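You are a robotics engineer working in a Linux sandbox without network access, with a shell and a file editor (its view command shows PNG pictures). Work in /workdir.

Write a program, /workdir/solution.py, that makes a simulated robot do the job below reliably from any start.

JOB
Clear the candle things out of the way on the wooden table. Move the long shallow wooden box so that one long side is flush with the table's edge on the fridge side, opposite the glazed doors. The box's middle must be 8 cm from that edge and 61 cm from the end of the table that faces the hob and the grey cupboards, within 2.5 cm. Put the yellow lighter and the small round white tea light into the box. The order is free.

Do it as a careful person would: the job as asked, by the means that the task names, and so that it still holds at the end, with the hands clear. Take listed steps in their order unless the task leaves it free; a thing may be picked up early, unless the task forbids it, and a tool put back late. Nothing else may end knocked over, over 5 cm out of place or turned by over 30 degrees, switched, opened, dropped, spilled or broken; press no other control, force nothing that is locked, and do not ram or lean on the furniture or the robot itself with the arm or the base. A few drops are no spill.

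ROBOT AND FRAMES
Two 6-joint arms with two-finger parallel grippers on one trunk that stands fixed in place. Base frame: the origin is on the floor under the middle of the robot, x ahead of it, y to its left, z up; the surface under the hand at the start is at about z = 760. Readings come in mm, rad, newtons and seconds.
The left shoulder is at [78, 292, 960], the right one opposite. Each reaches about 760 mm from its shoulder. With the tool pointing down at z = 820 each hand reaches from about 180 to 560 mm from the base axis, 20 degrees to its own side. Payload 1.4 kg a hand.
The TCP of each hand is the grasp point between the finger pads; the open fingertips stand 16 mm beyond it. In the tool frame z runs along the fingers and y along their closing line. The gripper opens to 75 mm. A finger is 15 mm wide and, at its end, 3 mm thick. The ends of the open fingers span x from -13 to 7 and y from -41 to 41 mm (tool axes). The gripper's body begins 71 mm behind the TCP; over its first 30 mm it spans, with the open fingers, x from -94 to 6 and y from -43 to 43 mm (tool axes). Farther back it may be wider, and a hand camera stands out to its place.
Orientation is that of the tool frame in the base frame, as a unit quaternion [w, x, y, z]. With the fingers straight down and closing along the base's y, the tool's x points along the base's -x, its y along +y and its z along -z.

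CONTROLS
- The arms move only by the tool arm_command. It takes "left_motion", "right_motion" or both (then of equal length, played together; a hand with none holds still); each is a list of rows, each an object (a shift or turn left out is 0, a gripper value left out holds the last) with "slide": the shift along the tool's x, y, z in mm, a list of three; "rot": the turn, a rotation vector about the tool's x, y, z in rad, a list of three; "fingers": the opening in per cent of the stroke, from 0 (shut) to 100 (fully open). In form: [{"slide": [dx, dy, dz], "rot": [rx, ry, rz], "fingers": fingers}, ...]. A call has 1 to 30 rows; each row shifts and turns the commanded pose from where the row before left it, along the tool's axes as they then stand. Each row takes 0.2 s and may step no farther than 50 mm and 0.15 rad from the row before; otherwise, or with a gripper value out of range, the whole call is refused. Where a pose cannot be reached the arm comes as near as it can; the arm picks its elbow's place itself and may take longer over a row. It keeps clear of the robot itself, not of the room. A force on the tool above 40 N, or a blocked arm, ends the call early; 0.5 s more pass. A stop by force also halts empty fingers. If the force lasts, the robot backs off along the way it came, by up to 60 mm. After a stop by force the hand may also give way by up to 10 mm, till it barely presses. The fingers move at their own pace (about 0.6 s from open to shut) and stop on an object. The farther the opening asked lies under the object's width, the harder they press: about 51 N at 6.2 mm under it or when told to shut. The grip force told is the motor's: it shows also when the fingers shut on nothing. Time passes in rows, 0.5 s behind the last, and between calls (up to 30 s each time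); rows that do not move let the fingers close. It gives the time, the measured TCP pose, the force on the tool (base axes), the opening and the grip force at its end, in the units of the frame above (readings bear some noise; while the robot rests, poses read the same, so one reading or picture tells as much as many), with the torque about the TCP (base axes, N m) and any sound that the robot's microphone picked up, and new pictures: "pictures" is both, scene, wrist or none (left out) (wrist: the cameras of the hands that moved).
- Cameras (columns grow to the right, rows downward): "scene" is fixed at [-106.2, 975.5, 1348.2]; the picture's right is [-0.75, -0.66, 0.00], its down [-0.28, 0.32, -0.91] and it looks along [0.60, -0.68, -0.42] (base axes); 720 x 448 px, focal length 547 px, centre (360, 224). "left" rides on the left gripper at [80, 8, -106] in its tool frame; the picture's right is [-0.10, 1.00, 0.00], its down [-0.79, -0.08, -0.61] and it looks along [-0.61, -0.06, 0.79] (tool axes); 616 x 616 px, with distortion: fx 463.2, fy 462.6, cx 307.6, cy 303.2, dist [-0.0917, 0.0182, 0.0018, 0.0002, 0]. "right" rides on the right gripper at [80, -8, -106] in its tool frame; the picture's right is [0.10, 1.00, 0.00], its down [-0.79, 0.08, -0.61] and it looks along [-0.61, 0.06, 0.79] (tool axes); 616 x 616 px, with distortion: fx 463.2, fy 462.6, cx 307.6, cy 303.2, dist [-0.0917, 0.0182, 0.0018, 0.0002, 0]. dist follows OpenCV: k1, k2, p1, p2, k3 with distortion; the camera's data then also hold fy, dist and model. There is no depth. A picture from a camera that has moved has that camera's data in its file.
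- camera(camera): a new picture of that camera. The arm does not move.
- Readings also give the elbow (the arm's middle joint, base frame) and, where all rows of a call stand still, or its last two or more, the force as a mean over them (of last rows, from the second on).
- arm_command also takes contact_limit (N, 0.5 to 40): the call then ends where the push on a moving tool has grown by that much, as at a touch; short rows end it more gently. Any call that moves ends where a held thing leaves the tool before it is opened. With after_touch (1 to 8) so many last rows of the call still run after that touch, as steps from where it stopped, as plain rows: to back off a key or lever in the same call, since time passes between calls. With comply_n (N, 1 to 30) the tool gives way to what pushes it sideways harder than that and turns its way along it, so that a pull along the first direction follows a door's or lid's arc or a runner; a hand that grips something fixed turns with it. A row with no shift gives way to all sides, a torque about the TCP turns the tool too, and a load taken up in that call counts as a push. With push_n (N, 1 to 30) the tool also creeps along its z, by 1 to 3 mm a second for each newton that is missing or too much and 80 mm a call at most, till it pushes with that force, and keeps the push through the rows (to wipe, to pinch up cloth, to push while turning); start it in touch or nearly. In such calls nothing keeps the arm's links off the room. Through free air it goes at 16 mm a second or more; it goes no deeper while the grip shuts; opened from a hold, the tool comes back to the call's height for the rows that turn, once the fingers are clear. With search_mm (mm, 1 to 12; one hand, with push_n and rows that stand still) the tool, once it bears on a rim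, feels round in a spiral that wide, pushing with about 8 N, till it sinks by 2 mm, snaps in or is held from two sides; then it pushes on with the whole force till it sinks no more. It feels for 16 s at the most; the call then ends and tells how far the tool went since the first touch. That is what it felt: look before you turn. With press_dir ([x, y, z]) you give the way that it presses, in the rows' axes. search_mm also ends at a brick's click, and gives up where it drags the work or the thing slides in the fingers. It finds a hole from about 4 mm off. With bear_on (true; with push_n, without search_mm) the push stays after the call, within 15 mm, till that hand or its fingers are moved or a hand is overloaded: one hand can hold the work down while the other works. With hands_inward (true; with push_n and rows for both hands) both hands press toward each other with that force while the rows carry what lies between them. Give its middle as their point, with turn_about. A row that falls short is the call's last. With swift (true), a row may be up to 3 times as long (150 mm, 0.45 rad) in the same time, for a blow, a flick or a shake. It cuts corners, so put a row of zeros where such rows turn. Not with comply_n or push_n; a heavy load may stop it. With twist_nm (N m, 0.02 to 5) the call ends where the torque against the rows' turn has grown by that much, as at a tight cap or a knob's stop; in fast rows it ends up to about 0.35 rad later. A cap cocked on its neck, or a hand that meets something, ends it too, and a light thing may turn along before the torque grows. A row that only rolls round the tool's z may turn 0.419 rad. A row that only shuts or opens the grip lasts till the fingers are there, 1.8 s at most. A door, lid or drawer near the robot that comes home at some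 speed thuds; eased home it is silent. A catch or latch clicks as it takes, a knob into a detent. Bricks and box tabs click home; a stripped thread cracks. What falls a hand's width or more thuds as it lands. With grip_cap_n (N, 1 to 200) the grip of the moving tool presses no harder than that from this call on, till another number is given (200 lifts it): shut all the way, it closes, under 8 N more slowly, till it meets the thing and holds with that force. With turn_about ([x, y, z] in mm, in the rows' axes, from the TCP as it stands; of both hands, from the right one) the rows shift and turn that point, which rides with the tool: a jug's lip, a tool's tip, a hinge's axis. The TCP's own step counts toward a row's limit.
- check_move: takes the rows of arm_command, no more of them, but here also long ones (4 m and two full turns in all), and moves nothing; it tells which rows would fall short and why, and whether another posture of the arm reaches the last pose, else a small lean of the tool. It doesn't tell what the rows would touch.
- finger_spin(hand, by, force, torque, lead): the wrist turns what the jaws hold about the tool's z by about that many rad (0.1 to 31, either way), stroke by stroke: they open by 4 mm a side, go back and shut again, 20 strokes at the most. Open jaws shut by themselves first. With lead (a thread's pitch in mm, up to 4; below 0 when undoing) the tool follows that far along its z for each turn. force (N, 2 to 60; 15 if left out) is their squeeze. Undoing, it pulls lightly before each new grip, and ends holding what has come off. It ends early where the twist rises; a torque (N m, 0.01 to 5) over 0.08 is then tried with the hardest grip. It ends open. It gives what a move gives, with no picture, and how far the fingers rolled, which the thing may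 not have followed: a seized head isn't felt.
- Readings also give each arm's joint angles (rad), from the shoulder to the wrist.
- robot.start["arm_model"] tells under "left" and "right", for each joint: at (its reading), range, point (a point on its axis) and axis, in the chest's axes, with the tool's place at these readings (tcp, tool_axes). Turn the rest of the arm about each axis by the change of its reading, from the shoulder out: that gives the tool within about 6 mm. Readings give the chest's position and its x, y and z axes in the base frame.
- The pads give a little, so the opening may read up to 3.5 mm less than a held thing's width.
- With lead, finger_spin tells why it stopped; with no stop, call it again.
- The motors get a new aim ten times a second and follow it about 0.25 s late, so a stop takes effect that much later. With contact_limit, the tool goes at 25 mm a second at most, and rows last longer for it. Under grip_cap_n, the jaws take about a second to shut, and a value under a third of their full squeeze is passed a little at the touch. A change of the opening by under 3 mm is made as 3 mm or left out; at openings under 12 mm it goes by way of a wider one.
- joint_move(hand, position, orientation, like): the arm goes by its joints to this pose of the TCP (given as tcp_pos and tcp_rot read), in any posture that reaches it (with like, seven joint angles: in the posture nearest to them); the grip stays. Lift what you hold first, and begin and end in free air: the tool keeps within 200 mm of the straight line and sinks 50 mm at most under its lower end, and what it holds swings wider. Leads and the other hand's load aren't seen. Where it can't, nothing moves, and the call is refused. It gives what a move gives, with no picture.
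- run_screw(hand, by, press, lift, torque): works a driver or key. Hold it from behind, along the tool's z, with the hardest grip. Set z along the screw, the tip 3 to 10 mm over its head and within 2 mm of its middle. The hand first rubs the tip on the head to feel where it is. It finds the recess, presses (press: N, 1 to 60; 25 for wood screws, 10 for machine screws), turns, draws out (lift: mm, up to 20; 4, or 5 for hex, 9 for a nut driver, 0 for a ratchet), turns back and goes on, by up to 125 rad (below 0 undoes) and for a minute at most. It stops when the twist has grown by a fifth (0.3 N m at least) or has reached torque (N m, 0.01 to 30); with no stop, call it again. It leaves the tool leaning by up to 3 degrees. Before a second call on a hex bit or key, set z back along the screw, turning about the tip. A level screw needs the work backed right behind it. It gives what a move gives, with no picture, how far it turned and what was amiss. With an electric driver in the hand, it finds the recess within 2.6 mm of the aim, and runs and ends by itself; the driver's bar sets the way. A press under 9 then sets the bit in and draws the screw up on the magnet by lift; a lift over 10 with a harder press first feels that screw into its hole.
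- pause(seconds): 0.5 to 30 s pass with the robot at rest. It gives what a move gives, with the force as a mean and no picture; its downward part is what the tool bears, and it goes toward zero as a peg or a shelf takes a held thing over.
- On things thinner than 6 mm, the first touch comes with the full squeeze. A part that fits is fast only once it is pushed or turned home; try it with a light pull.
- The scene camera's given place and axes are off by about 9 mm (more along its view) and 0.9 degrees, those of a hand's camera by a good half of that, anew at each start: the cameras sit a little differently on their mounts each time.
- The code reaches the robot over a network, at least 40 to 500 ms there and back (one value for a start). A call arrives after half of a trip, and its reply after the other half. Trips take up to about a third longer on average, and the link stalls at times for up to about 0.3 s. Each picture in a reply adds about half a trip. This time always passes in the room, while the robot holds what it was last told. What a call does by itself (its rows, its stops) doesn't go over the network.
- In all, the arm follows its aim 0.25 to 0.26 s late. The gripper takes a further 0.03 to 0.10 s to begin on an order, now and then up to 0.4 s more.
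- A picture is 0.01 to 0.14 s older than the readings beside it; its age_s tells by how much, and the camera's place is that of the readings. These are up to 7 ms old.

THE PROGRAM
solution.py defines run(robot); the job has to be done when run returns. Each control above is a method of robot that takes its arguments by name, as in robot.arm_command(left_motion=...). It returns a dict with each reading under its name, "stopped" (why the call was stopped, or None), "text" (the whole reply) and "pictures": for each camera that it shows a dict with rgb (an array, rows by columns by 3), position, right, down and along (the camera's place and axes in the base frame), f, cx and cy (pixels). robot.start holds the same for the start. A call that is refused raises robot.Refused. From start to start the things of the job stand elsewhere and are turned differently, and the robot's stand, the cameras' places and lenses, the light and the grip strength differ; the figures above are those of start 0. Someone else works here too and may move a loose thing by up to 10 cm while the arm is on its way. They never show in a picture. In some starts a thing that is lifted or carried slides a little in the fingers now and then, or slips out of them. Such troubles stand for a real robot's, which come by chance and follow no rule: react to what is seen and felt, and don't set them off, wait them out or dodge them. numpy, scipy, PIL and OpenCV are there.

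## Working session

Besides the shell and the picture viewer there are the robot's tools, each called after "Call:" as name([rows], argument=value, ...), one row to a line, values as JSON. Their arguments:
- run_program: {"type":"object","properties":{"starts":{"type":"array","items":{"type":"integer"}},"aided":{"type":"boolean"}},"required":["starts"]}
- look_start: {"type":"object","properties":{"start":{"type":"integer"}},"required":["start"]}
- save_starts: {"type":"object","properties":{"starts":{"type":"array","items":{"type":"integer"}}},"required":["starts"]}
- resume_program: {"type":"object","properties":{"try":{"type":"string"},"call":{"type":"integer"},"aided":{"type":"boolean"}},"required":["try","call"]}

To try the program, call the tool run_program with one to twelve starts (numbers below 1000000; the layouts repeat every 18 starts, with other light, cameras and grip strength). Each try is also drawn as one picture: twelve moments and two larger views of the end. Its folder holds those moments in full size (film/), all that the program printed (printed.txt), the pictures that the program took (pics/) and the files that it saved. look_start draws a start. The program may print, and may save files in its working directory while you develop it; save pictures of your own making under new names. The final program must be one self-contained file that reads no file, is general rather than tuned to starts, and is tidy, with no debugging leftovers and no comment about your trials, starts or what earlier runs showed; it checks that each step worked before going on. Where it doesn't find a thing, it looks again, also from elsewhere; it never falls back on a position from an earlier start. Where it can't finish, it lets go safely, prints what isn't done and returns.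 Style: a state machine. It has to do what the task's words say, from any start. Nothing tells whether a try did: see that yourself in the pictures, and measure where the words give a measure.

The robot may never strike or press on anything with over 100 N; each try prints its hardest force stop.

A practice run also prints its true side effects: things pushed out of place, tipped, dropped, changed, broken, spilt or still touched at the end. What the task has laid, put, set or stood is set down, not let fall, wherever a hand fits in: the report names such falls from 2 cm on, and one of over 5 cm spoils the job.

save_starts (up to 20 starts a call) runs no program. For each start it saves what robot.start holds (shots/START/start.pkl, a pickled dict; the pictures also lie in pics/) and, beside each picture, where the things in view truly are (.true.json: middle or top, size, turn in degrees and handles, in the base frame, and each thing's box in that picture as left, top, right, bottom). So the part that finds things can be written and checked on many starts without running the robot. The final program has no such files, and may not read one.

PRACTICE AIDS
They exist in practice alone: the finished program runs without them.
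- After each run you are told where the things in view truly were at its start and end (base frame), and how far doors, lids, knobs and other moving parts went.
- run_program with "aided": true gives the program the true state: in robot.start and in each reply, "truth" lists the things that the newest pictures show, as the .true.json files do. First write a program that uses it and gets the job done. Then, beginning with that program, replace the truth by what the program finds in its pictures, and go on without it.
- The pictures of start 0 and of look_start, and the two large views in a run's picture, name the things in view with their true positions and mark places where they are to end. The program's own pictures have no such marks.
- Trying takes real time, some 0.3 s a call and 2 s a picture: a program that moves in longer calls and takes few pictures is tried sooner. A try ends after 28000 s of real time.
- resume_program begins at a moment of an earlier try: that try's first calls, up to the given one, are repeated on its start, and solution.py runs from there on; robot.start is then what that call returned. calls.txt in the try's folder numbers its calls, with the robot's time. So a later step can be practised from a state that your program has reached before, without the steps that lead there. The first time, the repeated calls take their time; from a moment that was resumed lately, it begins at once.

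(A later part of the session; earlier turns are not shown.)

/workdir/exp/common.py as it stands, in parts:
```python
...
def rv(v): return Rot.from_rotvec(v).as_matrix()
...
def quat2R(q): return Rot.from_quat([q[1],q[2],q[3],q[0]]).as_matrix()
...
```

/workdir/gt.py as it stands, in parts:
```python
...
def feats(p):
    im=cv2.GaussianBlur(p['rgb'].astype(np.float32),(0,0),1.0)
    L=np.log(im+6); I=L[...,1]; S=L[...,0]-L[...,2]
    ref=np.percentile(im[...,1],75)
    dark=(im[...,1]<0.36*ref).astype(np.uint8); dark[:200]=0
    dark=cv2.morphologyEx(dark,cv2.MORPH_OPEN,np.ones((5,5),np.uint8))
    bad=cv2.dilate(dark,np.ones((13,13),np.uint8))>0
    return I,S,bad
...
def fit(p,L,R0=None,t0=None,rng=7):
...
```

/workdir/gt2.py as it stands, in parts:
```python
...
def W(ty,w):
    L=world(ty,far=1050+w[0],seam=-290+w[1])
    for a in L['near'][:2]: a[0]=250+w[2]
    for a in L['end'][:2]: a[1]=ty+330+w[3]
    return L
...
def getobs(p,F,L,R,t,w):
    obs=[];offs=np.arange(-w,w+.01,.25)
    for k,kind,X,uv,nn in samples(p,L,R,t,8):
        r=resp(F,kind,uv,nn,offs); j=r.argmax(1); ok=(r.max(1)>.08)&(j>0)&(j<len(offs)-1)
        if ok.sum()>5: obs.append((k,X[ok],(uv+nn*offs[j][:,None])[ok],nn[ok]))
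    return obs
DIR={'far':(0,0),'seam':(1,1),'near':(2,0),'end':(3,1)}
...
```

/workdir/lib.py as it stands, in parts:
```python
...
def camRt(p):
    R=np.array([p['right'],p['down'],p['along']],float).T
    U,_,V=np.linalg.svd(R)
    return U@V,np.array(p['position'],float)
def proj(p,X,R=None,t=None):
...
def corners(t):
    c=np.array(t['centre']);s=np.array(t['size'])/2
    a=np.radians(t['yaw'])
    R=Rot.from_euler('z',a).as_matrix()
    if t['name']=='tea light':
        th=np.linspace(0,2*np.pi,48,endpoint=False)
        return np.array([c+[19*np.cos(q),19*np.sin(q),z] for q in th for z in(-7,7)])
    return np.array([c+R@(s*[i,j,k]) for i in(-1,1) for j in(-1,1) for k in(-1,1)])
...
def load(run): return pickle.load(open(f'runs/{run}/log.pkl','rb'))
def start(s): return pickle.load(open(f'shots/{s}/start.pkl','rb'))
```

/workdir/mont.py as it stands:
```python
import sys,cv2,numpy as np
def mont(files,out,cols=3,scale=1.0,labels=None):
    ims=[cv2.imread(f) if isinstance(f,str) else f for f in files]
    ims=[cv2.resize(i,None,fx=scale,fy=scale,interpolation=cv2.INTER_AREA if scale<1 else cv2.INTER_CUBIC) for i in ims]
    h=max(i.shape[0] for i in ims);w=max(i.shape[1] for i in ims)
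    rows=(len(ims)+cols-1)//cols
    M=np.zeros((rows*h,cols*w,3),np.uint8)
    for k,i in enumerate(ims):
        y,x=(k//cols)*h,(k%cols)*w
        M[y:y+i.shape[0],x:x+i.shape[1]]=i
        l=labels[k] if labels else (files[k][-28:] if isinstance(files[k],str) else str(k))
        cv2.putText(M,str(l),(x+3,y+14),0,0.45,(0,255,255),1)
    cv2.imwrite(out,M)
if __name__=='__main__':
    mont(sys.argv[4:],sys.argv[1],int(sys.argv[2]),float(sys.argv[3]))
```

Call:
run_program(starts=[7,15,16], aided=true)

```text
start 7: the program ran to its end; ended at 8 s after 5 calls; force stops 0; side effects: none; picture: runs/005_start7/film.png
truly, at the start (base frame, mm): seed box middle [476.0, 323.0, 775.0], turned 0.0 degrees; drop-leaf table top [650.0, 330.0, 760.0], turned 0.0 degrees; lighter middle [564.0, -135.0, 769.0], turned 42.0 degrees; tea light middle [594.0, 97.0, 767.0], turned -117.0 degrees; glass table mat middle [600.0, -123.0, 762.0], turned 0.0 degrees; carved coconut bowl middle [662.0, -52.0, 823.0], turned 0.0 degrees
truly, at the end (base frame, mm): seed box middle [476.0, 323.0, 775.0], turned 0.0 degrees; drop-leaf table top [650.0, 330.0, 760.0], turned 0.0 degrees; lighter middle [564.0, -135.0, 769.0], turned 42.0 degrees; tea light middle [594.0, 97.0, 767.0], turned -117.0 degrees
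1 t1.8 left cmd [ 230.  330. 1035.] err [-1.8  1.1 -2.4] [-0.4  0.5 -0.3] F [0.1, -0.4, -0.9] gap 0.0 None
1 t1.8 right cmd [ 230. -170. 1030.] err [-0.3  1.5 -0.2] [ 0.2  0.1 -0. ] F [2.0, 4.3, 2.6] gap 0.0 None
2 t3.3 left cmd [ 240.  440. 1035.] err [-5.8 -1.5  0.1] [0.1 0.3 0.1] F [-2.8, -2.9, -4.6] gap 0.0 None
2 t3.3 right cmd [ 230.  -60. 1020.] err [-1.4 -2.3  2.1] [0.1 0.3 0.2] F [0.7, -1.2, -0.1] gap 0.0 None
3 t5.6 left cmd [ 230.  180. 1030.] err [-1.8 -0.2  1.9] [-0.4  0.2 -0.2] F [-3.5, 3.7, -4.1] gap 0.0 None
3 t5.6 right cmd [ 240. -200. 1050.] err [ 1.5  1.3 -0.7] [-0.  -0.2 -0.2] F [1.2, 1.8, 1.4] gap 0.0 None
4 t7.0 left cmd [ 240.  300. 1085.] err [  0.  -28.7 -18.3] [ 0.4  2.9 -2.3] F [1.0, -0.1, -1.1] gap 0.0 None
4 t7.0 right cmd [ 240. -150. 1075.] err [-2.1 -1.5 -1.6] [ 0.4  0.2 -0.1] F [-0.3, -1.1, -1.7] gap 0.0 None
5 t8.1 left cmd [ 230.  330. 1035.] err [ -3.8 -28.4 -12.4] [ 0.5  2.1 -2.5] F [1.8, -1.6, 2.8] gap 0.0 None
5 t8.1 right cmd [ 230. -170. 1030.] err [-1.6 -1.5  1.2] [ 0.1 -0.6  0.1] F [-0.9, -1.0, 1.1] gap 0.0 None

start 15: the program ran to its end; ended at 8 s after 5 calls; force stops 0; side effects: none; picture: runs/005_start15/film.png
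truly, at the start (base frame, mm): seed box middle [523.0, 121.0, 775.0], turned 0.0 degrees; drop-leaf table top [650.0, 280.0, 760.0], turned 0.0 degrees; lighter middle [564.0, -185.0, 769.0], turned 42.0 degrees; tea light middle [490.0, -22.0, 767.0], turned -29.0 degrees; glass table mat middle [600.0, -173.0, 762.0], turned 0.0 degrees; carved coconut bowl middle [662.0, -102.0, 823.0], turned 0.0 degrees
truly, at the end (base frame, mm): seed box middle [523.0, 121.0, 775.0], turned 0.0 degrees; drop-leaf table top [650.0, 280.0, 760.0], turned 0.0 degrees; lighter middle [564.0, -185.0, 769.0], turned 42.0 degrees; tea light middle [490.0, -22.0, 767.0], turned -29.0 degrees
1 t1.4 left cmd [ 230.  330. 1035.] err [1.7 1.3 2.9] [-0.1 -0.1 -0.1] F [3.2, 1.1, 0.9] gap 0.0 None
1 t1.4 right cmd [ 230. -170. 1030.] err [-0.4  2.  -1. ] [ 0.4  0.1 -0.2] F [3.8, 4.0, 3.2] gap 0.0 None
2 t3.0 left cmd [ 240.  440. 1035.] err [-4.3 -0.3  0.3] [ 0.1  0.3 -0.2] F [-2.4, -2.8, -3.5] gap 0.0 None
2 t3.0 right cmd [ 230.  -60. 1020.] err [-1. -1.  0.] [0.  0.1 0.3] F [-5.7, -5.2, -5.0] gap 0.0 None
3 t5.3 left cmd [ 230.  180. 1030.] err [-3.5 -0.5  0.7] [-0.2  0.2  0.1] F [0.4, 0.9, -0.4] gap 0.0 None
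3 t5.3 right cmd [ 240. -200. 1050.] err [2.4 2.4 0.3] [-0.  -0.3  0. ] F [1.6, 1.7, 2.4] gap 0.0 None
4 t6.8 left cmd [ 240.  300. 1085.] err [ -0.5 -20.2 -14.8] [ 0.4  2.1 -1.8] F [0.4, 0.3, -1.5] gap 0.0 None
4 t6.8 right cmd [ 240. -150. 1075.] err [ 0.3  0.6 -0.8] [ 0.2 -0.1  0.3] F [0.2, -1.2, -0.9] gap 0.0 None
5 t7.9 left cmd [ 230.  330. 1035.] err [ -1.3 -18.6  -9.7] [ 0.3  1.1 -1.7] F [2.4, -1.1, 3.1] gap 0.0 None
5 t7.9 right cmd [ 230. -170. 1030.] err [-0.1  1.9  2.5] [-0.1 -0.6 -0.1] F [-0.8, 1.4, 1.9] gap 0.0 None

start 16: the program ran to its end; ended at 9 s after 5 calls; force stops 0; side effects: none; picture: runs/005_start16/film.png
truly, at the start (base frame, mm): seed box middle [477.0, 289.0, 775.0], turned 0.0 degrees; drop-leaf table top [650.0, 380.0, 760.0], turned 0.0 degrees; lighter middle [564.0, -85.0, 769.0], turned 42.0 degrees; tea light middle [573.0, 112.0, 767.0], turned -115.0 degrees; glass table mat middle [600.0, -73.0, 762.0], turned 0.0 degrees; carved coconut bowl middle [662.0, -2.0, 823.0], turned 0.0 degrees; jade plant middle [690.0, -125.0, 854.0], turned 0.0 degrees
truly, at the end (base frame, mm): seed box middle [477.0, 289.0, 775.0], turned 0.0 degrees; drop-leaf table top [650.0, 380.0, 760.0], turned 0.0 degrees; lighter middle [564.0, -85.0, 769.0], turned 42.0 degrees; tea light middle [573.0, 112.0, 767.0], turned -115.0 degrees
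1 t1.6 left cmd [ 230.  330. 1035.] err [2.1 0.8 1.3] [ 0.3 -0.1  0.1] F [1.9, -1.0, 2.4] gap 0.0 None
1 t1.6 right cmd [ 230. -170. 1030.] err [ 0.6  2.8 -1.7] [ 0.4  0.2 -0.3] F [-0.4, 1.8, -0.6] gap 0.0 None
2 t3.3 left cmd [ 240.  440. 1035.] err [-2.8  0.8 -0.3] [0.  0.3 0.2] F [-3.6, -3.5, -3.4] gap 0.0 None
2 t3.3 right cmd [ 230.  -60. 1020.] err [-1.   0.1  0.5] [0.6 0.  0.3] F [-3.2, -5.1, -4.0] gap 0.0 None
3 t5.8 left cmd [ 230.  180. 1030.] err [-2.9  0.7 -1.9] [-0.3  0.2  0. ] F [-2.9, 2.6, -3.2] gap 0.0 None
3 t5.8 right cmd [ 240. -200. 1050.] err [ 2.2  1.7 -0.3] [ 0.2 -0.5 -0.1] F [-1.0, 1.6, 0.5] gap 0.0 None
4 t7.5 left cmd [ 240.  300. 1085.] err [  2.5 -19.7 -14.6] [ 0.3  2.3 -1.2] F [0.9, -0.4, -1.0] gap 0.0 None
4 t7.5 right cmd [ 240. -150. 1075.] err [-0.5 -0.2 -1.9] [0.4 0.  0.2] F [-0.3, -2.8, -1.3] gap 0.0 None
5 t8.8 left cmd [ 230.  330. 1035.] err [ -1.9 -19.8  -9.4] [ 0.3  1.5 -1.5] F [2.8, -1.2, 3.0] gap 0.0 None
5 t8.8 right cmd [ 230. -170. 1030.] err [-1.3 -0.2  0.9] [ 0.1 -0.5 -0.2] F [1.1, 2.0, 3.1] gap 0.0 None
```

```bash
cd /workdir; python3 -c "
from lib import *; from mont import mont
ims=[]
for r in ('005_start7','005_start15','005_start16'):
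  log=load(r)
  ims+=[np.ascontiguousarray(log[i]['pictures'][h]['rgb'][...,::-1]) for h in('left','right') for i in (1,2,3)]
mont(ims,'pics/m1.png',6,.5)
print(log[4]['text'][-700:])
"
```

```text
[2.9, 306.1, 1211.9]
left hand out of reach, approached as far as the arm can: row 4 (row 4: joint 4 at its end (1 is at the shoulder); short by 23.0 mm and 0.035 rad)
right_tcp_pos: [239.5, -150.2, 1073.1]
right_tcp_rot: [0.13, -0.088, 0.988, 0.015]
right_wrist_force: [-0.3, -2.8, -1.3]
right_torque: [0.04, 0.0, 0.06]
right_finger_gap: 0.0
right_finger_force: 38.8
right_joint angles: [0.691, -0.141, 0.0, 1.562, 1.489, 1.693, 0.501]
right_elbow: [46.9, -311.0, 1221.2]
left joints allow a turn about the tool's z of: [0.873, -0.873]
right joints allow a turn about the tool's z of: [1.571, -2.793]
chest position: [0.1, -0.1, 960.1]
chest axes: [[1.0, 0.0, 0.0], [0.0, 1.0, 0.0], [0.0, 0.0, 1.0]]
```

View /workdir/pics/m1.png

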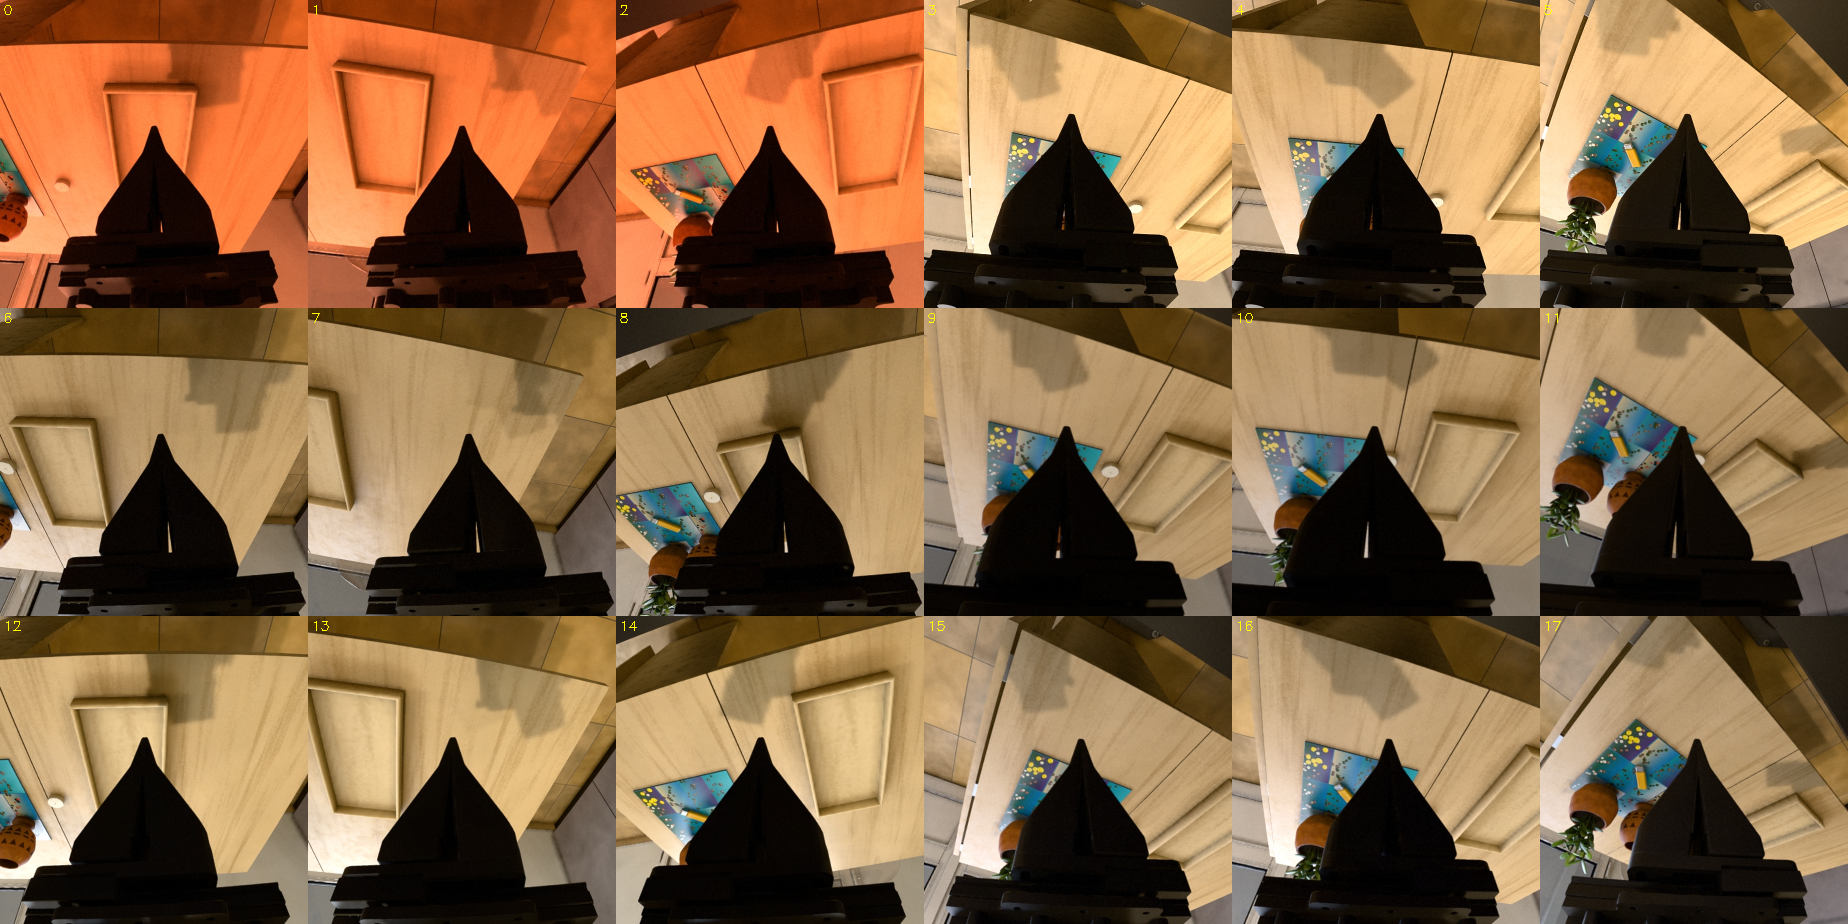

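```bash
cd /workdir; python3 -c "
from lib import *
log=load('005_start15'); print(log[2]['truth']); print(log[2].keys()); print(log[2]['pictures']['left'].keys())
"; ls runs/005_start15/pics
```

```text
[{'name': 'seed box', 'centre': [523.0, 121.0, 775.0], 'size': [320.0, 160.0, 30.0], 'yaw': 0.0, 'tilt': 0, 'foot_top_z': [760.0, 790.0]}, {'name': 'drop-leaf table', 'top': [650.0, 280.0, 760.0], 'size': [720.0, 600.0], 'yaw': 0.0}, {'name': 'lighter', 'centre': [564.0, -185.0, 769.0], 'size': [78.0, 22.0, 11.0], 'yaw': 42.0, 'tilt': 0, 'foot_top_z': [764.0, 775.0]}, {'name': 'tea light', 'centre': [490.0, -22.0, 767.0], 'size': [38.0, 38.0, 14.0], 'yaw': -29.0, 'tilt': 0, 'foot_top_z': [760.0, 774.0]}]
dict_keys(['stopped', 'text', 'time_s', 'left_tcp_pos', 'left_tcp_rot', 'left_wrist_force', 'left_torque', 'left_finger_gap', 'left_finger_force', 'left_joint angles', 'left_elbow', 'right_tcp_pos', 'right_tcp_rot', 'right_wrist_force', 'right_torque', 'right_finger_gap', 'right_finger_force', 'right_joint angles', 'right_elbow', "left joints allow a turn about the tool's z of", "right joints allow a turn about the tool's z of", 'chest position', 'chest axes', 'truth', 'pictures', 'cmd'])
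dict_keys(['position', 'right', 'down', 'along', 'f', 'cx', 'cy', 'fy', 'dist', 'model', 'age_s', 'rgb'])
000_left.json
000_left.png
000_right.json
000_right.png
000_scene.json
000_scene.png
001_left.json
001_left.png
001_right.json
001_right.png
002_left.json
002_left.png
002_right.json
002_right.png
003_left.json
003_left.png
003_right.json
003_right.png
005_left.json
005_left.png
005_right.json
005_right.png
006_left.json
006_left.png
006_right.json
006_right.png
```

```bash
cd /workdir; cat > gt3.py <<'E'
from gt2 import *
def feats_s(p):
    I,S,bad=feats(p); return I,S,np.zeros_like(bad)
D=[]
for s in range(18):
    p=start(s)['pictures']['scene']; T=json.load(open(f'shots/{s}/pics/000_scene.true.json'))['things']
    ty=[t for t in T if 'top' in t][0]['top'][1]
    T=[t for t in T if t['name'] in('seed box','tea light','lighter','glass table mat') and 'box' in t]
    R,t=camRt(p)
    def fb(x,T=T,p=p,R=R,t=t):
        r=[]
        for th in T:
            uv=proj(p,corners(th),rv(x[:3])@R,t+x[3:]); r.append(np.r_[uv.min(0),uv.max(0)]-th['box'])
        return np.r_[np.concatenate(r),x[:3]/.02,x[3:]/10]
    x=least_squares(fb,np.zeros(6),loss='cauchy',f_scale=1,x_scale=[.01]*3+[5]*3).x
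    D.append([p,ty,fb,x,R,t,feats_s(p)])
w=np.array([-5.,0,0,0])
for win in(8,5,3,2):
    O=[[o for o in getobs(p,F,W(ty,w),rv(x[:3])@R,t+x[3:],win) if o[0] in DIR] for p,ty,fb,x,R,t,F in D]
    def res(k,x,dw,split=False):
        p,ty,fb,_,R,t,F=D[k]; r=[fb(x)]; o={}
        for n,X,U,N in O[k]:
            X=X.copy(); X[:,DIR[n][1]]+=dw[DIR[n][0]]
            o[n]=((proj(p,X,rv(x[:3])@R,t+x[3:])-U)*N).sum(1); r.append(o[n]/np.sqrt(len(X)/10))
        return o if split else np.concatenate(r)
    from scipy.sparse import lil_matrix
    ns=[len(res(k,D[k][3],np.zeros(4))) for k in range(18)]; S=lil_matrix((sum(ns),112)); a=0
    for k,n in enumerate(ns): S[a:a+n,6*k:6*k+6]=1; S[a:a+n,108:]=1; a+=n
    s=least_squares(lambda y:np.concatenate([res(k,y[6*k:6*k+6],y[108:]) for k in range(18)]),np.r_[np.concatenate([d[3] for d in D]),np.zeros(4)],jac_sparsity=S,loss='cauchy',f_scale=.7,x_scale=([.01]*3+[5]*3)*18+[3]*4,max_nfev=40)
    for k in range(18): D[k][3]=s.x[6*k:6*k+6]
    w=w+s.x[108:]; print('far',1050+w[0],'seam',40+w[1],'near',250+w[2],'end',660+w[3])
print(np.median([D[k][2](D[k][3])[:16].reshape(4,4) for k in range(18)],0))
print(np.array([np.r_[np.degrees(d[3][:3]),d[3][3:]] for d in D]).std(0))
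E
time python3 gt3.py
```

```text
far 1046.052385802326 seam 38.79496327130164 near 247.03291961110676 end 667.2188609673826
far 1045.6482794115425 seam 38.541048436532506 near 246.5942674375559 end 667.2945787336438
far 1045.5458529654936 seam 38.52614051231626 near 246.47215343311277 end 667.2962834954856
far 1045.3700340799344 seam 38.49701138161044 near 246.3596820349432 end 667.3132843934428
[[-0.02 -0.72  0.06 -0.27]
 [-1.2  -0.85  0.6   0.64]
 [-0.05 -0.01 -0.13 -0.14]
 [-0.18 -0.94  0.04  0.03]]
[0.59 0.42 0.59 7.87 8.26 6.87]
real	0m18.061s
user	0m18.070s
sys	0m0.156s
```

```bash
cd /workdir; python3 -c "
from lib import *; from mont import mont
a=cv2.imread('runs/004_start1/pics/029_right.png')[80:400,290:616]; b=cv2.imread('runs/004_start1/pics/028_left.png')[0:320,0:400]
mont([a,b],'pics/m1.png',2,2)
"
```

```text
(no output)
```

View /workdir/pics/m1.png

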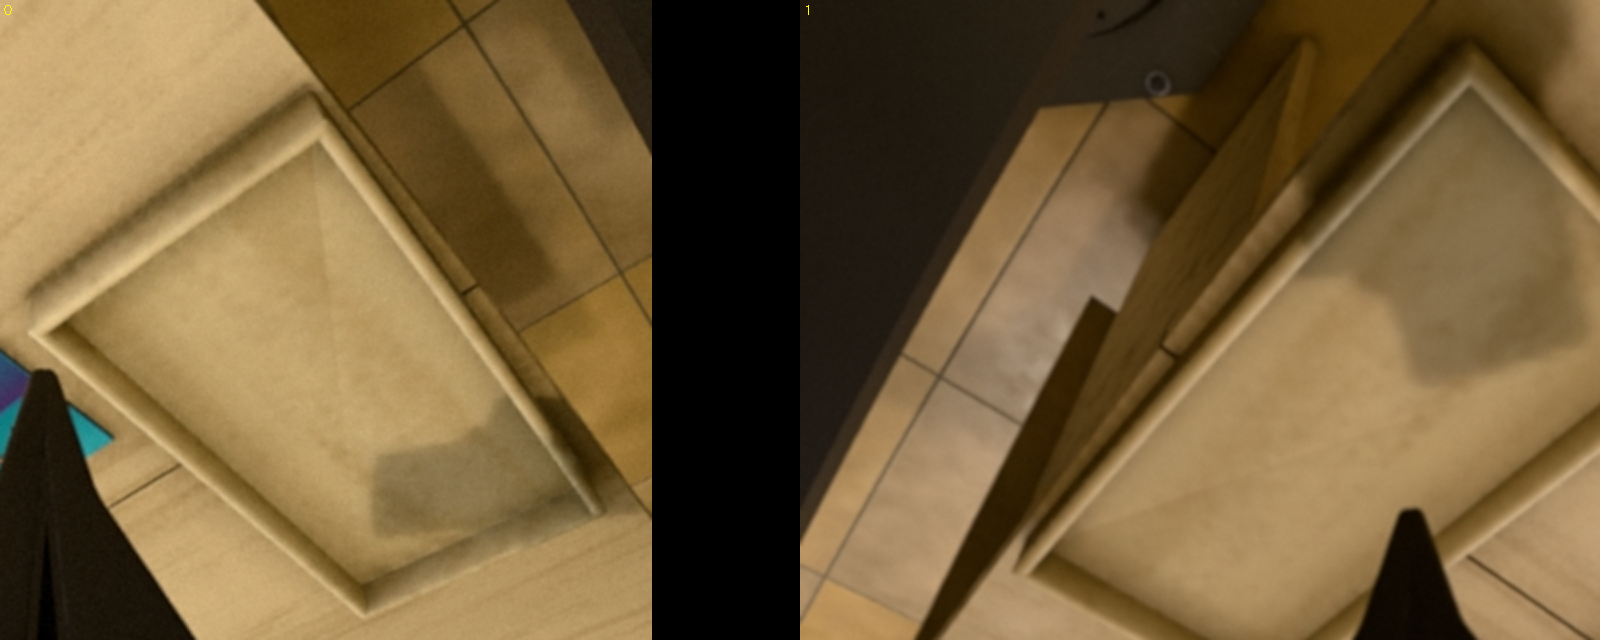

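```bash
cd /workdir; cat > gt4.py <<'E'
from gt2 import *
W0=np.array([-4.5,-1.5,-4,7.3])
def per(run,ty):
    log=load(run); L=W(ty,W0); out=[]
    for h in('left','right'):
      for i,d in enumerate(log):
        p=d.get('pictures',{}).get(h)
        if p is None: continue
        o=fit(p,L)
        if o is None: continue
        R,t,obs,res=o; Rr,tr=camRt(p)
        good=[k for k,(a,b) in res.items() if a>25]
        if len(good)<3: continue
        B=R@Rr.T; pt=np.array(d[h+'_tcp_pos']); 
        print(run,h,i,np.degrees(Rot.from_matrix(B).as_rotvec()).round(1),'cam',(t-tr).round(0),'tcp',(t+B@(pt-tr)-pt).round(0),' '.join(f'{k}:{a},{b}' for k,(a,b) in res.items()))
if __name__=='__main__':
    for r,ty in(('003_start0',330),('005_start7',330),('005_start15',280),('005_start16',380)): per(r,ty)
E
python3 gt4.py | cut -c5-170
```

```text
start0 left 0 [ 1.8 -0.2 -1.3] cam [ 2.  3. -4.] tcp [ 3.  5. -4.] near:93,-0.0 far:53,-0.0 seam:177,0.0 mat0:27,-0.0 mat2:30,0.0
start0 left 1 [ 1.6  0.2 -1.2] cam [ 5. -4. -5.] tcp [ 5. -3. -5.] near:37,-0.1 end:23,0.0 far:56,-0.0 seam:55,-0.2 mat2:29,0.5
start0 left 2 [ 1.1  0.2 -1. ] cam [ 2.  1. -5.] tcp [ 1.  1. -5.] near:86,-0.0 end:53,-0.0 far:136,0.0 seam:92,-0.0 mat2:37,0.7
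start0 left 3 [ 0.3  0.6 -1.5] cam [ 0.  3. -1.] tcp [-0.  2. -2.] near:97,-0.0 end:131,0.0 far:54,-0.0
start0 left 4 [ 1.7 -0.5 -1.2] cam [ 3.  1. -4.] tcp [ 2.  3. -5.] near:70,-0.0 seam:191,-0.0 mat0:14,-0.0 mat2:75,0.8 mat3:10,0.5
start0 left 5 [ 1.6 -0.7 -0.9] cam [ 5.  2. -5.] tcp [ 5.  3. -7.] near:66,0.0 seam:66,-0.0 mat0:56,0.0 mat2:33,0.5 mat3:49,-0.0
start0 left 6 [ 1.9 -0.  -0.8] cam [ 3.  3. -0.] tcp [ 2.  3. -1.] far:214,-0.0 seam:156,-0.0 mat0:30,0.0 mat2:75,1.0 mat3:32,0.3
start0 left 7 [ 1.2 -1.1 -0.6] cam [ -1. -10. -20.] tcp [  1.  -9. -19.] far:48,0.0 seam:136,-0.0 mat2:27,0.0
start0 left 11 [ 1.6 -0.3 -1.6] cam [ 6.  2. -1.] tcp [ 5.  3. -3.] near:48,-0.0 seam:69,-0.0 mat0:41,0.0 mat2:37,2.0 mat3:20,-0.0
start0 left 12 [ 2.4 -1.1 -0.2] cam [  0.  -7. -13.] tcp [  1.  -5. -13.] far:74,0.0 seam:128,-0.0 mat2:68,0.0
start0 left 13 [ 1.6  0.1 -1.1] cam [ 5. -6. -6.] tcp [ 5. -5. -6.] near:34,0.0 end:19,-0.1 far:58,-0.0 seam:64,-0.2 mat2:33,0.5
start0 left 17 [ 0.9  0.5 -1.4] cam [ 7.  4. -3.] tcp [ 6.  3. -4.] near:37,-0.0 end:98,-0.0 far:61,0.0 seam:109,-0.2 mat2:70,1.0
start0 left 18 [ 1.9  0.4 -1.4] cam [ 8. -8. -4.] tcp [ 7. -7. -5.] near:35,0.0 end:74,0.0 far:17,-0.0 seam:67,-0.0 mat2:56,0.0
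start0 right 0 [-1.7 -2.3  0.6] cam [-9.  7. -3.] tcp [-4.  5.  0.] near:17,-0.4 far:25,-0.0 seam:143,-0.0 mat0:51,-0.2 mat2:59,1.0 mat3:11,-1.2
start0 right 1 [-2.3 -2.   0.4] cam [-9.  9. -1.] tcp [-6.  5.  1.] near:52,-0.0 end:7,-0.6 far:84,-0.0 seam:104,-0.2 mat0:50,-0.2 mat2:39,0.8 mat3:51,-0.3
start0 right 2 [-1.8 -2.3  0. ] cam [-8.  4. -1.] tcp [-5.  2.  0.] near:99,0.0 end:21,-0.0 far:165,-0.0 seam:118,-0.3 mat0:54,-0.0 mat2:54,0.7 mat3:74,-0.2
start0 right 3 [-1.8 -2.6  0.3] cam [-9.  6. -0.] tcp [-5.  3.  1.] near:110,0.1 end:30,-0.0 seam:108,-0.3 mat0:55,-0.0 mat2:55,0.7 mat3:59,-0.0
start0 right 4 [-1.9 -1.8 -0.5] cam [-10.   7.  -1.] tcp [-8.  4.  1.] end:75,0.0 far:176,0.0 seam:114,-0.3 mat0:20,0.0 mat1:15,-0.0 mat2:67,0.7 mat3:56,-0.0
start0 right 5 [-2.3 -1.8  0.6] cam [-8.  8. -0.] tcp [-5.  4.  1.] end:34,0.0 far:17,-0.3 seam:61,-0.0 mat0:55,-0.0 mat2:33,1.2 mat3:30,0.0
start0 right 6 [-2.6 -1.4  0.1] cam [-6.  6.  3.] tcp [-5.  2.  2.] end:26,0.5 far:99,-0.0 seam:60,-0.5 mat0:55,0.0 mat2:44,0.5 mat3:75,0.0
start0 right 7 [-2.4 -1.2  0. ] cam [-5.  5.  3.] tcp [-4.  2.  2.] end:17,0.8 far:106,-0.0 seam:44,-0.8 mat0:50,0.0 mat1:6,-1.2 mat2:43,0.5 mat3:67,0.0
start0 right 8 [-3.2 -2.4 -0.1] cam [-9. 14. -1.] tcp [-5.  8.  1.] seam:32,-0.0 mat0:50,-0.0 mat2:26,0.4 mat3:18,-0.0
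start0 right 9 [-2.1 -2.   0.4] cam [-8.  6. -1.] tcp [-5.  3.  1.] near:56,0.0 end:15,0.0 far:70,-0.0 seam:102,-0.3 mat0:47,-0.3 mat2:36,0.8 mat3:72,-0.3
start0 right 10 [-2.4 -1.7  0.8] cam [-8.  7. -1.] tcp [-5.  4.  1.] near:61,0.0 far:29,0.0 seam:38,-0.3 mat0:45,-0.3 mat1:8,-1.3 mat2:20,0.5 mat3:74,-0.0
start0 right 12 [-2.5 -1.8  0.6] cam [-6.  4.  4.] tcp [-3.  0.  3.] near:63,-0.0 seam:37,-0.4 mat0:55,-0.0 mat2:28,0.6
start0 right 13 [-2.1 -1.9  0.4] cam [-8.  6. -1.] tcp [-5.  3.  1.] near:59,-0.0 end:19,-0.0 far:68,-0.0 seam:102,-0.3 mat0:48,-0.2 mat2:40,0.8 mat3:51,-0.3
start7 left 0 [-0.2 -1.3  1.4] cam [-12.   4.   7.] tcp [-9.  6.  9.] near:94,0.0 end:37,-0.0 far:51,-0.0 seam:80,0.0
start7 left 1 [ 0.2 -1.3  1.5] cam [ 1. -6.  7.] tcp [ 3. -3.  9.] near:63,0.1 end:131,0.0 far:58,-0.0 seam:132,0.0 mat2:74,0.6
start7 left 2 [ 0.4 -0.8  1.5] cam [ -0.  17. -23.] tcp [  0.  20. -22.] near:102,0.0 end:80,-0.0 far:49,-0.0
start7 left 3 [-0.5 -1.1  1.5] cam [-15.  -1.   6.] tcp [-12.   0.   7.] near:131,0.0 far:75,-0.0 seam:61,-0.0 mat0:56,0.3 mat2:25,1.0 mat3:47,0.2
start7 left 4 [-0.4 -1.2  1.4] cam [-15.  -2.   6.] tcp [-13.  -1.   8.] near:63,0.0 end:98,-0.0 far:109,0.0 seam:148,-0.0 mat0:25,-0.0 mat2:75,0.7 mat3:9,0.5
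start7 left 5 [ 0.1 -1.3  1.4] cam [-5. -4.  8.] tcp [-3. -2. 10.] near:69,0.0 end:93,-0.0 far:49,0.0 seam:128,-0.0 mat2:75,0.8
start7 right 0 [-1.4  1.  -4.5] cam [ 6. 11.  2.] tcp [4. 2. 0.] near:101,0.0 far:41,0.0 seam:138,0.0 mat0:37,0.0 mat2:64,0.1
start7 right 1 [-0.5  0.8 -4.4] cam [-1. 15.  1.] tcp [-1.  7. -0.] near:104,-0.0 end:42,-0.0 far:32,0.0 seam:72,0.0 mat0:34,-0.3 mat2:14,0.5 mat3:49,0.0
start7 right 2 [-0.8  1.3 -4.4] cam [6. 7. 3.] tcp [ 4. -0.  1.] near:118,0.0 far:58,0.0 seam:65,0.0 mat0:35,-0.5 mat3:61,-0.2
start7 right 3 [ 0.3  1.3 -4.1] cam [-5. 11.  3.] tcp [-3.  6.  1.] near:125,0.0 end:62,-0.0 far:32,-0.0 seam:52,-0.0 mat0:36,-0.2 mat3:75,0.0
start7 right 4 [ 0.1  1.1 -4.3] cam [ 0. 12.  2.] tcp [ 0.  5. -0.] near:50,-0.1 end:29,0.2 far:97,-0.0 seam:113,-0.3 mat0:56,-0.2 mat2:51,0.5 mat3:74,-0.0
start7 right 5 [-0.5  0.8 -4.4] cam [-2. 14.  1.] tcp [-1.  7. -0.] near:103,-0.0 end:44,-0.0 far:32,0.0 seam:74,-0.0 mat0:34,-0.2 mat2:15,0.5 mat3:48,-0.2
start15 left 0 [-4.2  1.5  1.8] cam [ 6. -4.  3.] tcp [ 4. -9.  1.] near:106,-0.0 end:65,0.0 far:33,-0.0 seam:20,-0.0 mat2:11,0.5
start15 left 1 [-2.9  2.8  1.7] cam [ 4. -4.  5.] tcp [-1. -7.  1.] near:125,-0.0 end:125,-0.0 far:61,0.0 seam:139,-0.0 mat2:58,1.0
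start15 left 2 [-4.   1.6  1.6] cam [  7. -11.  10.] tcp [  4. -15.   7.] near:110,0.0 end:75,-0.0 far:58,-0.0
start15 left 3 [0.5 4.  1.8] cam [ 2. -1.  8.] tcp [-4.  2.  2.] near:132,-0.0 far:8,-0.1 seam:72,-0.0 mat0:50,0.2 mat2:40,0.8 mat3:43,0.2
start15 left 4 [-1.8  3.5  1.4] cam [ 0. -5.  4.] tcp [-5. -5. -2.] near:124,0.0 end:118,-0.0 far:97,-0.2 seam:167,-0.0 mat0:13,0.0 mat2:75,0.7
start15 left 5 [-2.4  3.1  1.6] cam [ 4. -5.  6.] tcp [-2. -6.  2.] near:124,-0.0 end:110,-0.0 far:56,-0.0 seam:121,-0.2 mat2:69,1.0
start15 right 0 [-1.5 -3.8 -3.8] cam [  1.  17. -12.] tcp [ 9.  9. -7.] near:107,0.0 far:69,0.0 seam:184,-0.0 mat0:42,0.0 mat2:67,0.0
start15 right 1 [-1.7 -3.3 -4.1] cam [ -1.  19. -10.] tcp [ 7. 10. -6.] near:99,-0.0 end:54,0.0 far:20,-0.3 seam:63,-0.0 mat0:44,-0.3 mat2:15,0.7 mat3:72,0.0
start15 right 2 [ 2.2 -4.2 -3.2] cam [-4. -5. -4.] tcp [ 4. -6.  3.] near:116,0.0 end:42,-0.0 seam:56,0.1 mat0:37,0.7 mat3:61,0.0
start15 right 3 [-1.8 -2.5 -4.1] cam [-6. 19. -5.] tcp [ 2. 10. -3.] near:103,-0.0 end:80,-0.0 far:32,-0.0 seam:54,0.0 mat0:45,-0.0 mat3:74,0.0
start15 right 4 [-0.4 -3.5 -4.4] cam [ 1. 19. -9.] tcp [ 8. 10. -3.] near:10,-0.3 end:42,0.0 far:107,0.0 seam:106,-0.3 mat0:56,0.0 mat2:56,0.5 mat3:68,0.0
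start15 right 5 [-1.7 -3.4 -3.9] cam [ -1.  19. -10.] tcp [ 7. 10. -6.] near:94,0.0 end:55,0.0 far:20,-0.2 seam:64,-0.0 mat0:44,-0.3 mat2:17,0.7 mat3:70,-0.2
start16 left 1 [1.6 0.  0.8] cam [ 2. -0. -3.] tcp [ 2.  4. -3.] near:120,-0.0 end:103,0.0 far:48,-0.3 seam:116,-0.0 mat2:75,0.8
start16 left 2 [0.7 0.8 0.8] cam [ 3.  6. -0.] tcp [ 1.  8. -1.] near:119,-0.0 end:111,0.0 far:28,-0.0 seam:48,-0.0
start16 left 3 [ 1.9 -1.   1. ] cam [ 3. -1. -2.] tcp [ 5.  3. -1.] near:124,0.0 far:81,-0.0 seam:44,-0.0 mat0:56,-0.0 mat2:7,0.7 mat3:56,0.0
start16 left 4 [ 1.6 -0.4  1.2] cam [ 2. -0. -3.] tcp [ 3.  4. -2.] near:35,-0.2 end:85,0.3 far:92,-0.1 seam:116,-0.0 mat0:25,-0.3 mat2:75,0.7 mat3:7,0.0
start16 left 5 [ 1.7 -0.1  0.8] cam [ 2. -1. -3.] tcp [ 3.  4. -3.] near:120,0.0 end:96,0.0 far:46,-0.3 seam:101,-0.0 mat0:10,-0.5 mat2:75,0.7
start16 right 0 [-4.1 -0.7  5.2] cam [ 2. -8. -3.] tcp [ 2. -8. -3.] near:98,-0.0 far:38,-0.0 seam:137,-0.0 mat0:44,-0.1 mat2:61,0.5 mat3:9,-0.4
start16 right 1 [-3.7  0.2  5.3] cam [ 6. -8.  3.] tcp [ 3. -8.  0.] near:83,0.0 end:51,0.0 far:28,0.0 seam:63,0.0 mat0:30,-0.0 mat2:9,1.0 mat3:74,0.0
start16 right 2 [-4.  -0.7  5.1] cam [  5. -11.  -2.] tcp [  5. -10.  -2.] near:106,-0.0 end:43,-0.0 far:21,-0.3 seam:62,-0.0 mat0:40,-0.2 mat3:73,-0.3
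start16 right 3 [-3.8  0.3  5.2] cam [ 9. -8.  6.] tcp [ 3. -8.  1.] near:138,-0.0 end:42,0.0 far:73,-0.0 seam:66,-0.0 mat0:32,0.0 mat1:7,-0.2 mat3:75,0.0
start16 right 4 [-4.7 -0.1  4.6] cam [  3. -10.   0.] tcp [ 1. -9. -2.] near:56,-0.0 end:58,0.3 far:81,-0.3 seam:99,-0.0 mat0:55,-0.2 mat2:45,1.0 mat3:75,0.0
start16 right 5 [-3.9  0.2  5.3] cam [ 6. -8.  3.] tcp [ 2. -8.  1.] near:83,-0.0 end:52,-0.0 far:28,-0.0 seam:64,-0.0 mat0:32,-0.0 mat2:10,1.0 mat3:75,-0.0
```

```bash
cd /workdir; cat > hull.py <<'E'
from lib import *; from kin import *; from mont import mont
ims=[]
for s,h in((8,'right'),(6,'left'),(15,'left'),(13,'left'),(5,'left')):
    d=start(s); p=d['pictures']['scene']; R=quat2R(d[h+'_tcp_rot']); t=np.array(d[h+'_tcp_pos'])
    c=proj(p,t+R@[-20,0,-90]); sc=p['f']/np.linalg.norm(t-p['position']); k=1.5/sc; S=460
    M=np.array([[k,0,S/2-k*c[0]],[0,k,S/2-k*c[1]]])
    im=cv2.warpAffine((255*(p['rgb'][...,::-1]/255.)**.45).astype(np.uint8),M,(S,S),flags=cv2.INTER_CUBIC)
    def box(lo,hi,col):
        P=np.array([[x,y,z] for x in(lo[0],hi[0]) for y in(lo[1],hi[1]) for z in(lo[2],hi[2])]); uv=proj(p,t+P@R.T)@M[:,:2].T+M[:,2]
        for i in range(8):
            for b in(1,2,4):
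                if not i&b: cv2.line(im,tuple(uv[i].astype(int)),tuple(uv[i|b].astype(int)),col,1)
    box([-94,-43,-101],[6,43,-71],(0,255,0)); box([-13,-41,0],[7,41,16],(0,0,255)); box([70,-2,-116],[90,18,-96],(255,0,0))
    ims.append(im)
mont(ims,'pics/m1.png',3,1)
E
python3 hull.py
```

```text
(no output)
```

View /workdir/pics/m1.png

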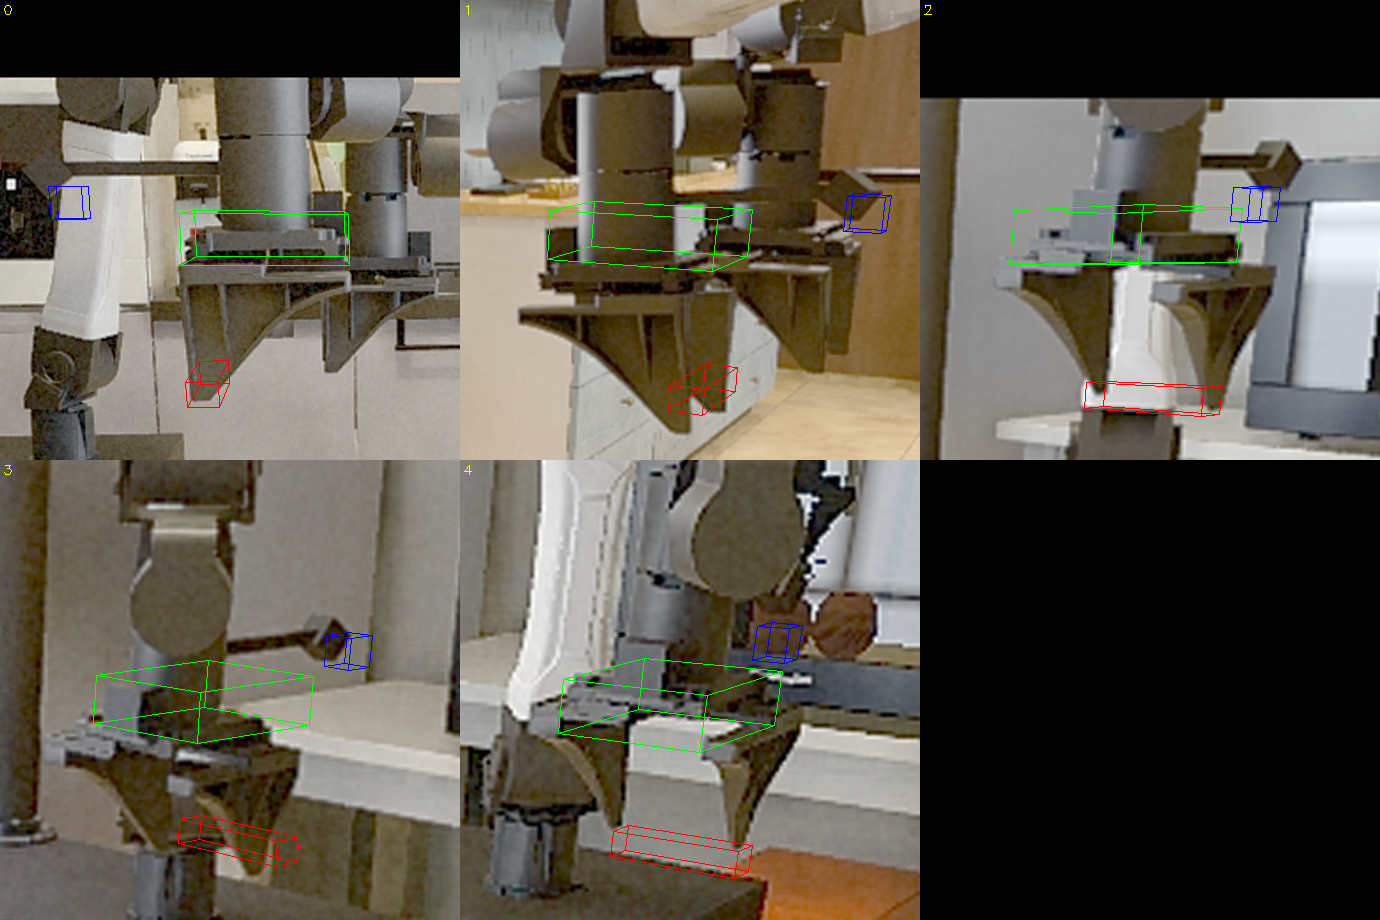

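```bash
cd /workdir; python3 -c "
from lib import *; from kin import *
np.set_printoptions(precision=1,suppress=True,linewidth=150)
for run,h in (('003_start0','left'),('004_start1','left'),('005_start15','right')):
  log=load(run); K=Kin(log[0]['arm_model'][h]); qp=K.at
  for i,d in enumerate(log[1:16]):
    qm=np.array(d[h+'_joint angles'])[K.use]
    qc,_=K.ik(*d['cmd'][h],qm)
    if not d['stopped']: print(run[:3],i+1,'move',np.degrees(qc-qp).round(0),'lag mrad',1000*(qc-qm))
    qp=qc
"
```

```text
003 1 move [-31.  -7.   5.  -3.  -0. -31.] lag mrad [ 1.8 -9.8 -0.2 -2.1 -6.2 -2.8]
003 2 move [ -3. -17.   9.   2.  -1.  -3.] lag mrad [-7.4 -6.   3.6  1.4 -6.6 -7.8]
003 3 move [-16.  15.  -7.  -2.   1.   4.] lag mrad [ -3.5   8.  -12.8  -1.5   6.9   9. ]
003 4 move [52.  0. -0. -0.  1.  7.] lag mrad [ 3.4  6.6 -7.3 -1.   6.8  3. ]
003 5 move [13. -6. -0. -1. -1. -7.] lag mrad [ 8.4 -5.6 -5.1 -2.3 -1.6  0.1]
003 6 move [-30.   4. -24.   1.  -2.   1.] lag mrad [ 1.6  3.5 -5.8  2.2 -1.3  7.4]
003 7 move [-1. 31.  2. -3.  3.  3.] lag mrad [-2.8  7.7 -3.4 -0.8  3.8  0.7]
003 8 move [ 17.   3.  13. -17.   0.  -3.] lag mrad [ 4.7 11.3  2.4 -1.1  3.8 -3.9]
003 9 move [-23.  10. -11.   1.   0.   7.] lag mrad [ 2.  12.8 -8.9  4.6 -3.2  6.1]
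003 10 move [ 33. -21.  32. -11.  -0. -57.] lag mrad [  5.3 -12.2   9.8  -5.    3.7  -1.4]
003 11 move [-5.  4. -5.  1.  0. 40.] lag mrad [ 0.2  8.7 -6.7 -0.4  3.8  5.8]
003 12 move [ -9.  13. -18. -19.  -1.  12.] lag mrad [-2.  14.2 -8.8 -5.7 -2.9  0.5]
003 13 move [-29. -37.   9.  48.   1.  -4.] lag mrad [-5.1 -9.8 -3.1  1.8  0.8 -8.6]
003 14 move [-0.  0. -0. -0. -0. -0.] lag mrad [-5.1 -9.8 -1.1  1.8  0.8 -6.7]
003 15 move [0. 0. 0. 0. 0. 0.] lag mrad [-5.1 -9.8 -1.1  1.8  0.8 -6.7]
004 1 move [-44.  -5.  19. -14.   0. -44.] lag mrad [-0.3 11.4 -2.4 -4.3 -7.3 -3.3]
004 2 move [  1.  18.  12. -30.  -0.   1.] lag mrad [-1.4 12.8  5.3 -7.4 -7.3 -1.4]
004 4 move [-0. -3. -1.  4.  0. -0.] lag mrad [-2.8  0.5 -1.3  3.4 -7.3 -5.8]
004 5 move [-0. -6. -3.  9. -0. -0.] lag mrad [ -4.8  -2.4 -17.8   9.9  -7.3  -5.8]
004 6 move [  5.  35. -60.  24.   0.   5.] lag mrad [  1.1  23.2 -32.2  17.8  -5.3   1.2]
004 8 move [ 0. -2. -2.  3.  0.  0.] lag mrad [-1.6  7.3 -6.8  5.2 -3.3 -0.6]
004 9 move [-0. -3. -4.  7. -0. -0.] lag mrad [ -0.6 -11.9 -22.2  13.9  -3.3  -0.6]
004 10 move [  1.   9. -14. -25.  -4.   2.] lag mrad [  2.8  21.3 -20.2   1.9  -8.6   2.8]
004 12 move [-0. -4. -4.  8. -0. -0.] lag mrad [ -3.4   8.7 -19.7  16.5 -10.7  -2.6]
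004 13 move [ 0. -1. -8.  8.  0.  0.] lag mrad [ -2.4   6.2 -44.   33.1 -10.7  -2.6]
004 14 move [ 15. -29.  47.  11.   4.  13.] lag mrad [-6.1  1.1 -8.  23.7 -9.3 -4.1]
004 15 move [ -0.   7.   7. -14.  -0.   0.] lag mrad [-6.1 20.1 -6.9 16.4 -9.3 -6.1]
005 1 move [ -8. -19.  16.  -1.   2. -22.] lag mrad [-3.6  0.1 -4.7  6.4  6.  -7.1]
005 2 move [ 16.  16. -14.  -1.   2.  26.] lag mrad [ 2.4  5.1 -8.4  1.6  4.3  8. ]
005 3 move [-21. -19.  12.   2.  -4. -50.] lag mrad [-5.5 -8.   8.4  5.2 -2.4 -6.4]
005 4 move [10.  2. -8.  1.  8. 34.] lag mrad [-0.2  0.9 -3.6  5.   2.   3.5]
005 5 move [ -5.   2.  10.  -2.  -6. -10.] lag mrad [-11.5   0.1   9.3  -4.7  -7.9 -11. ]
```

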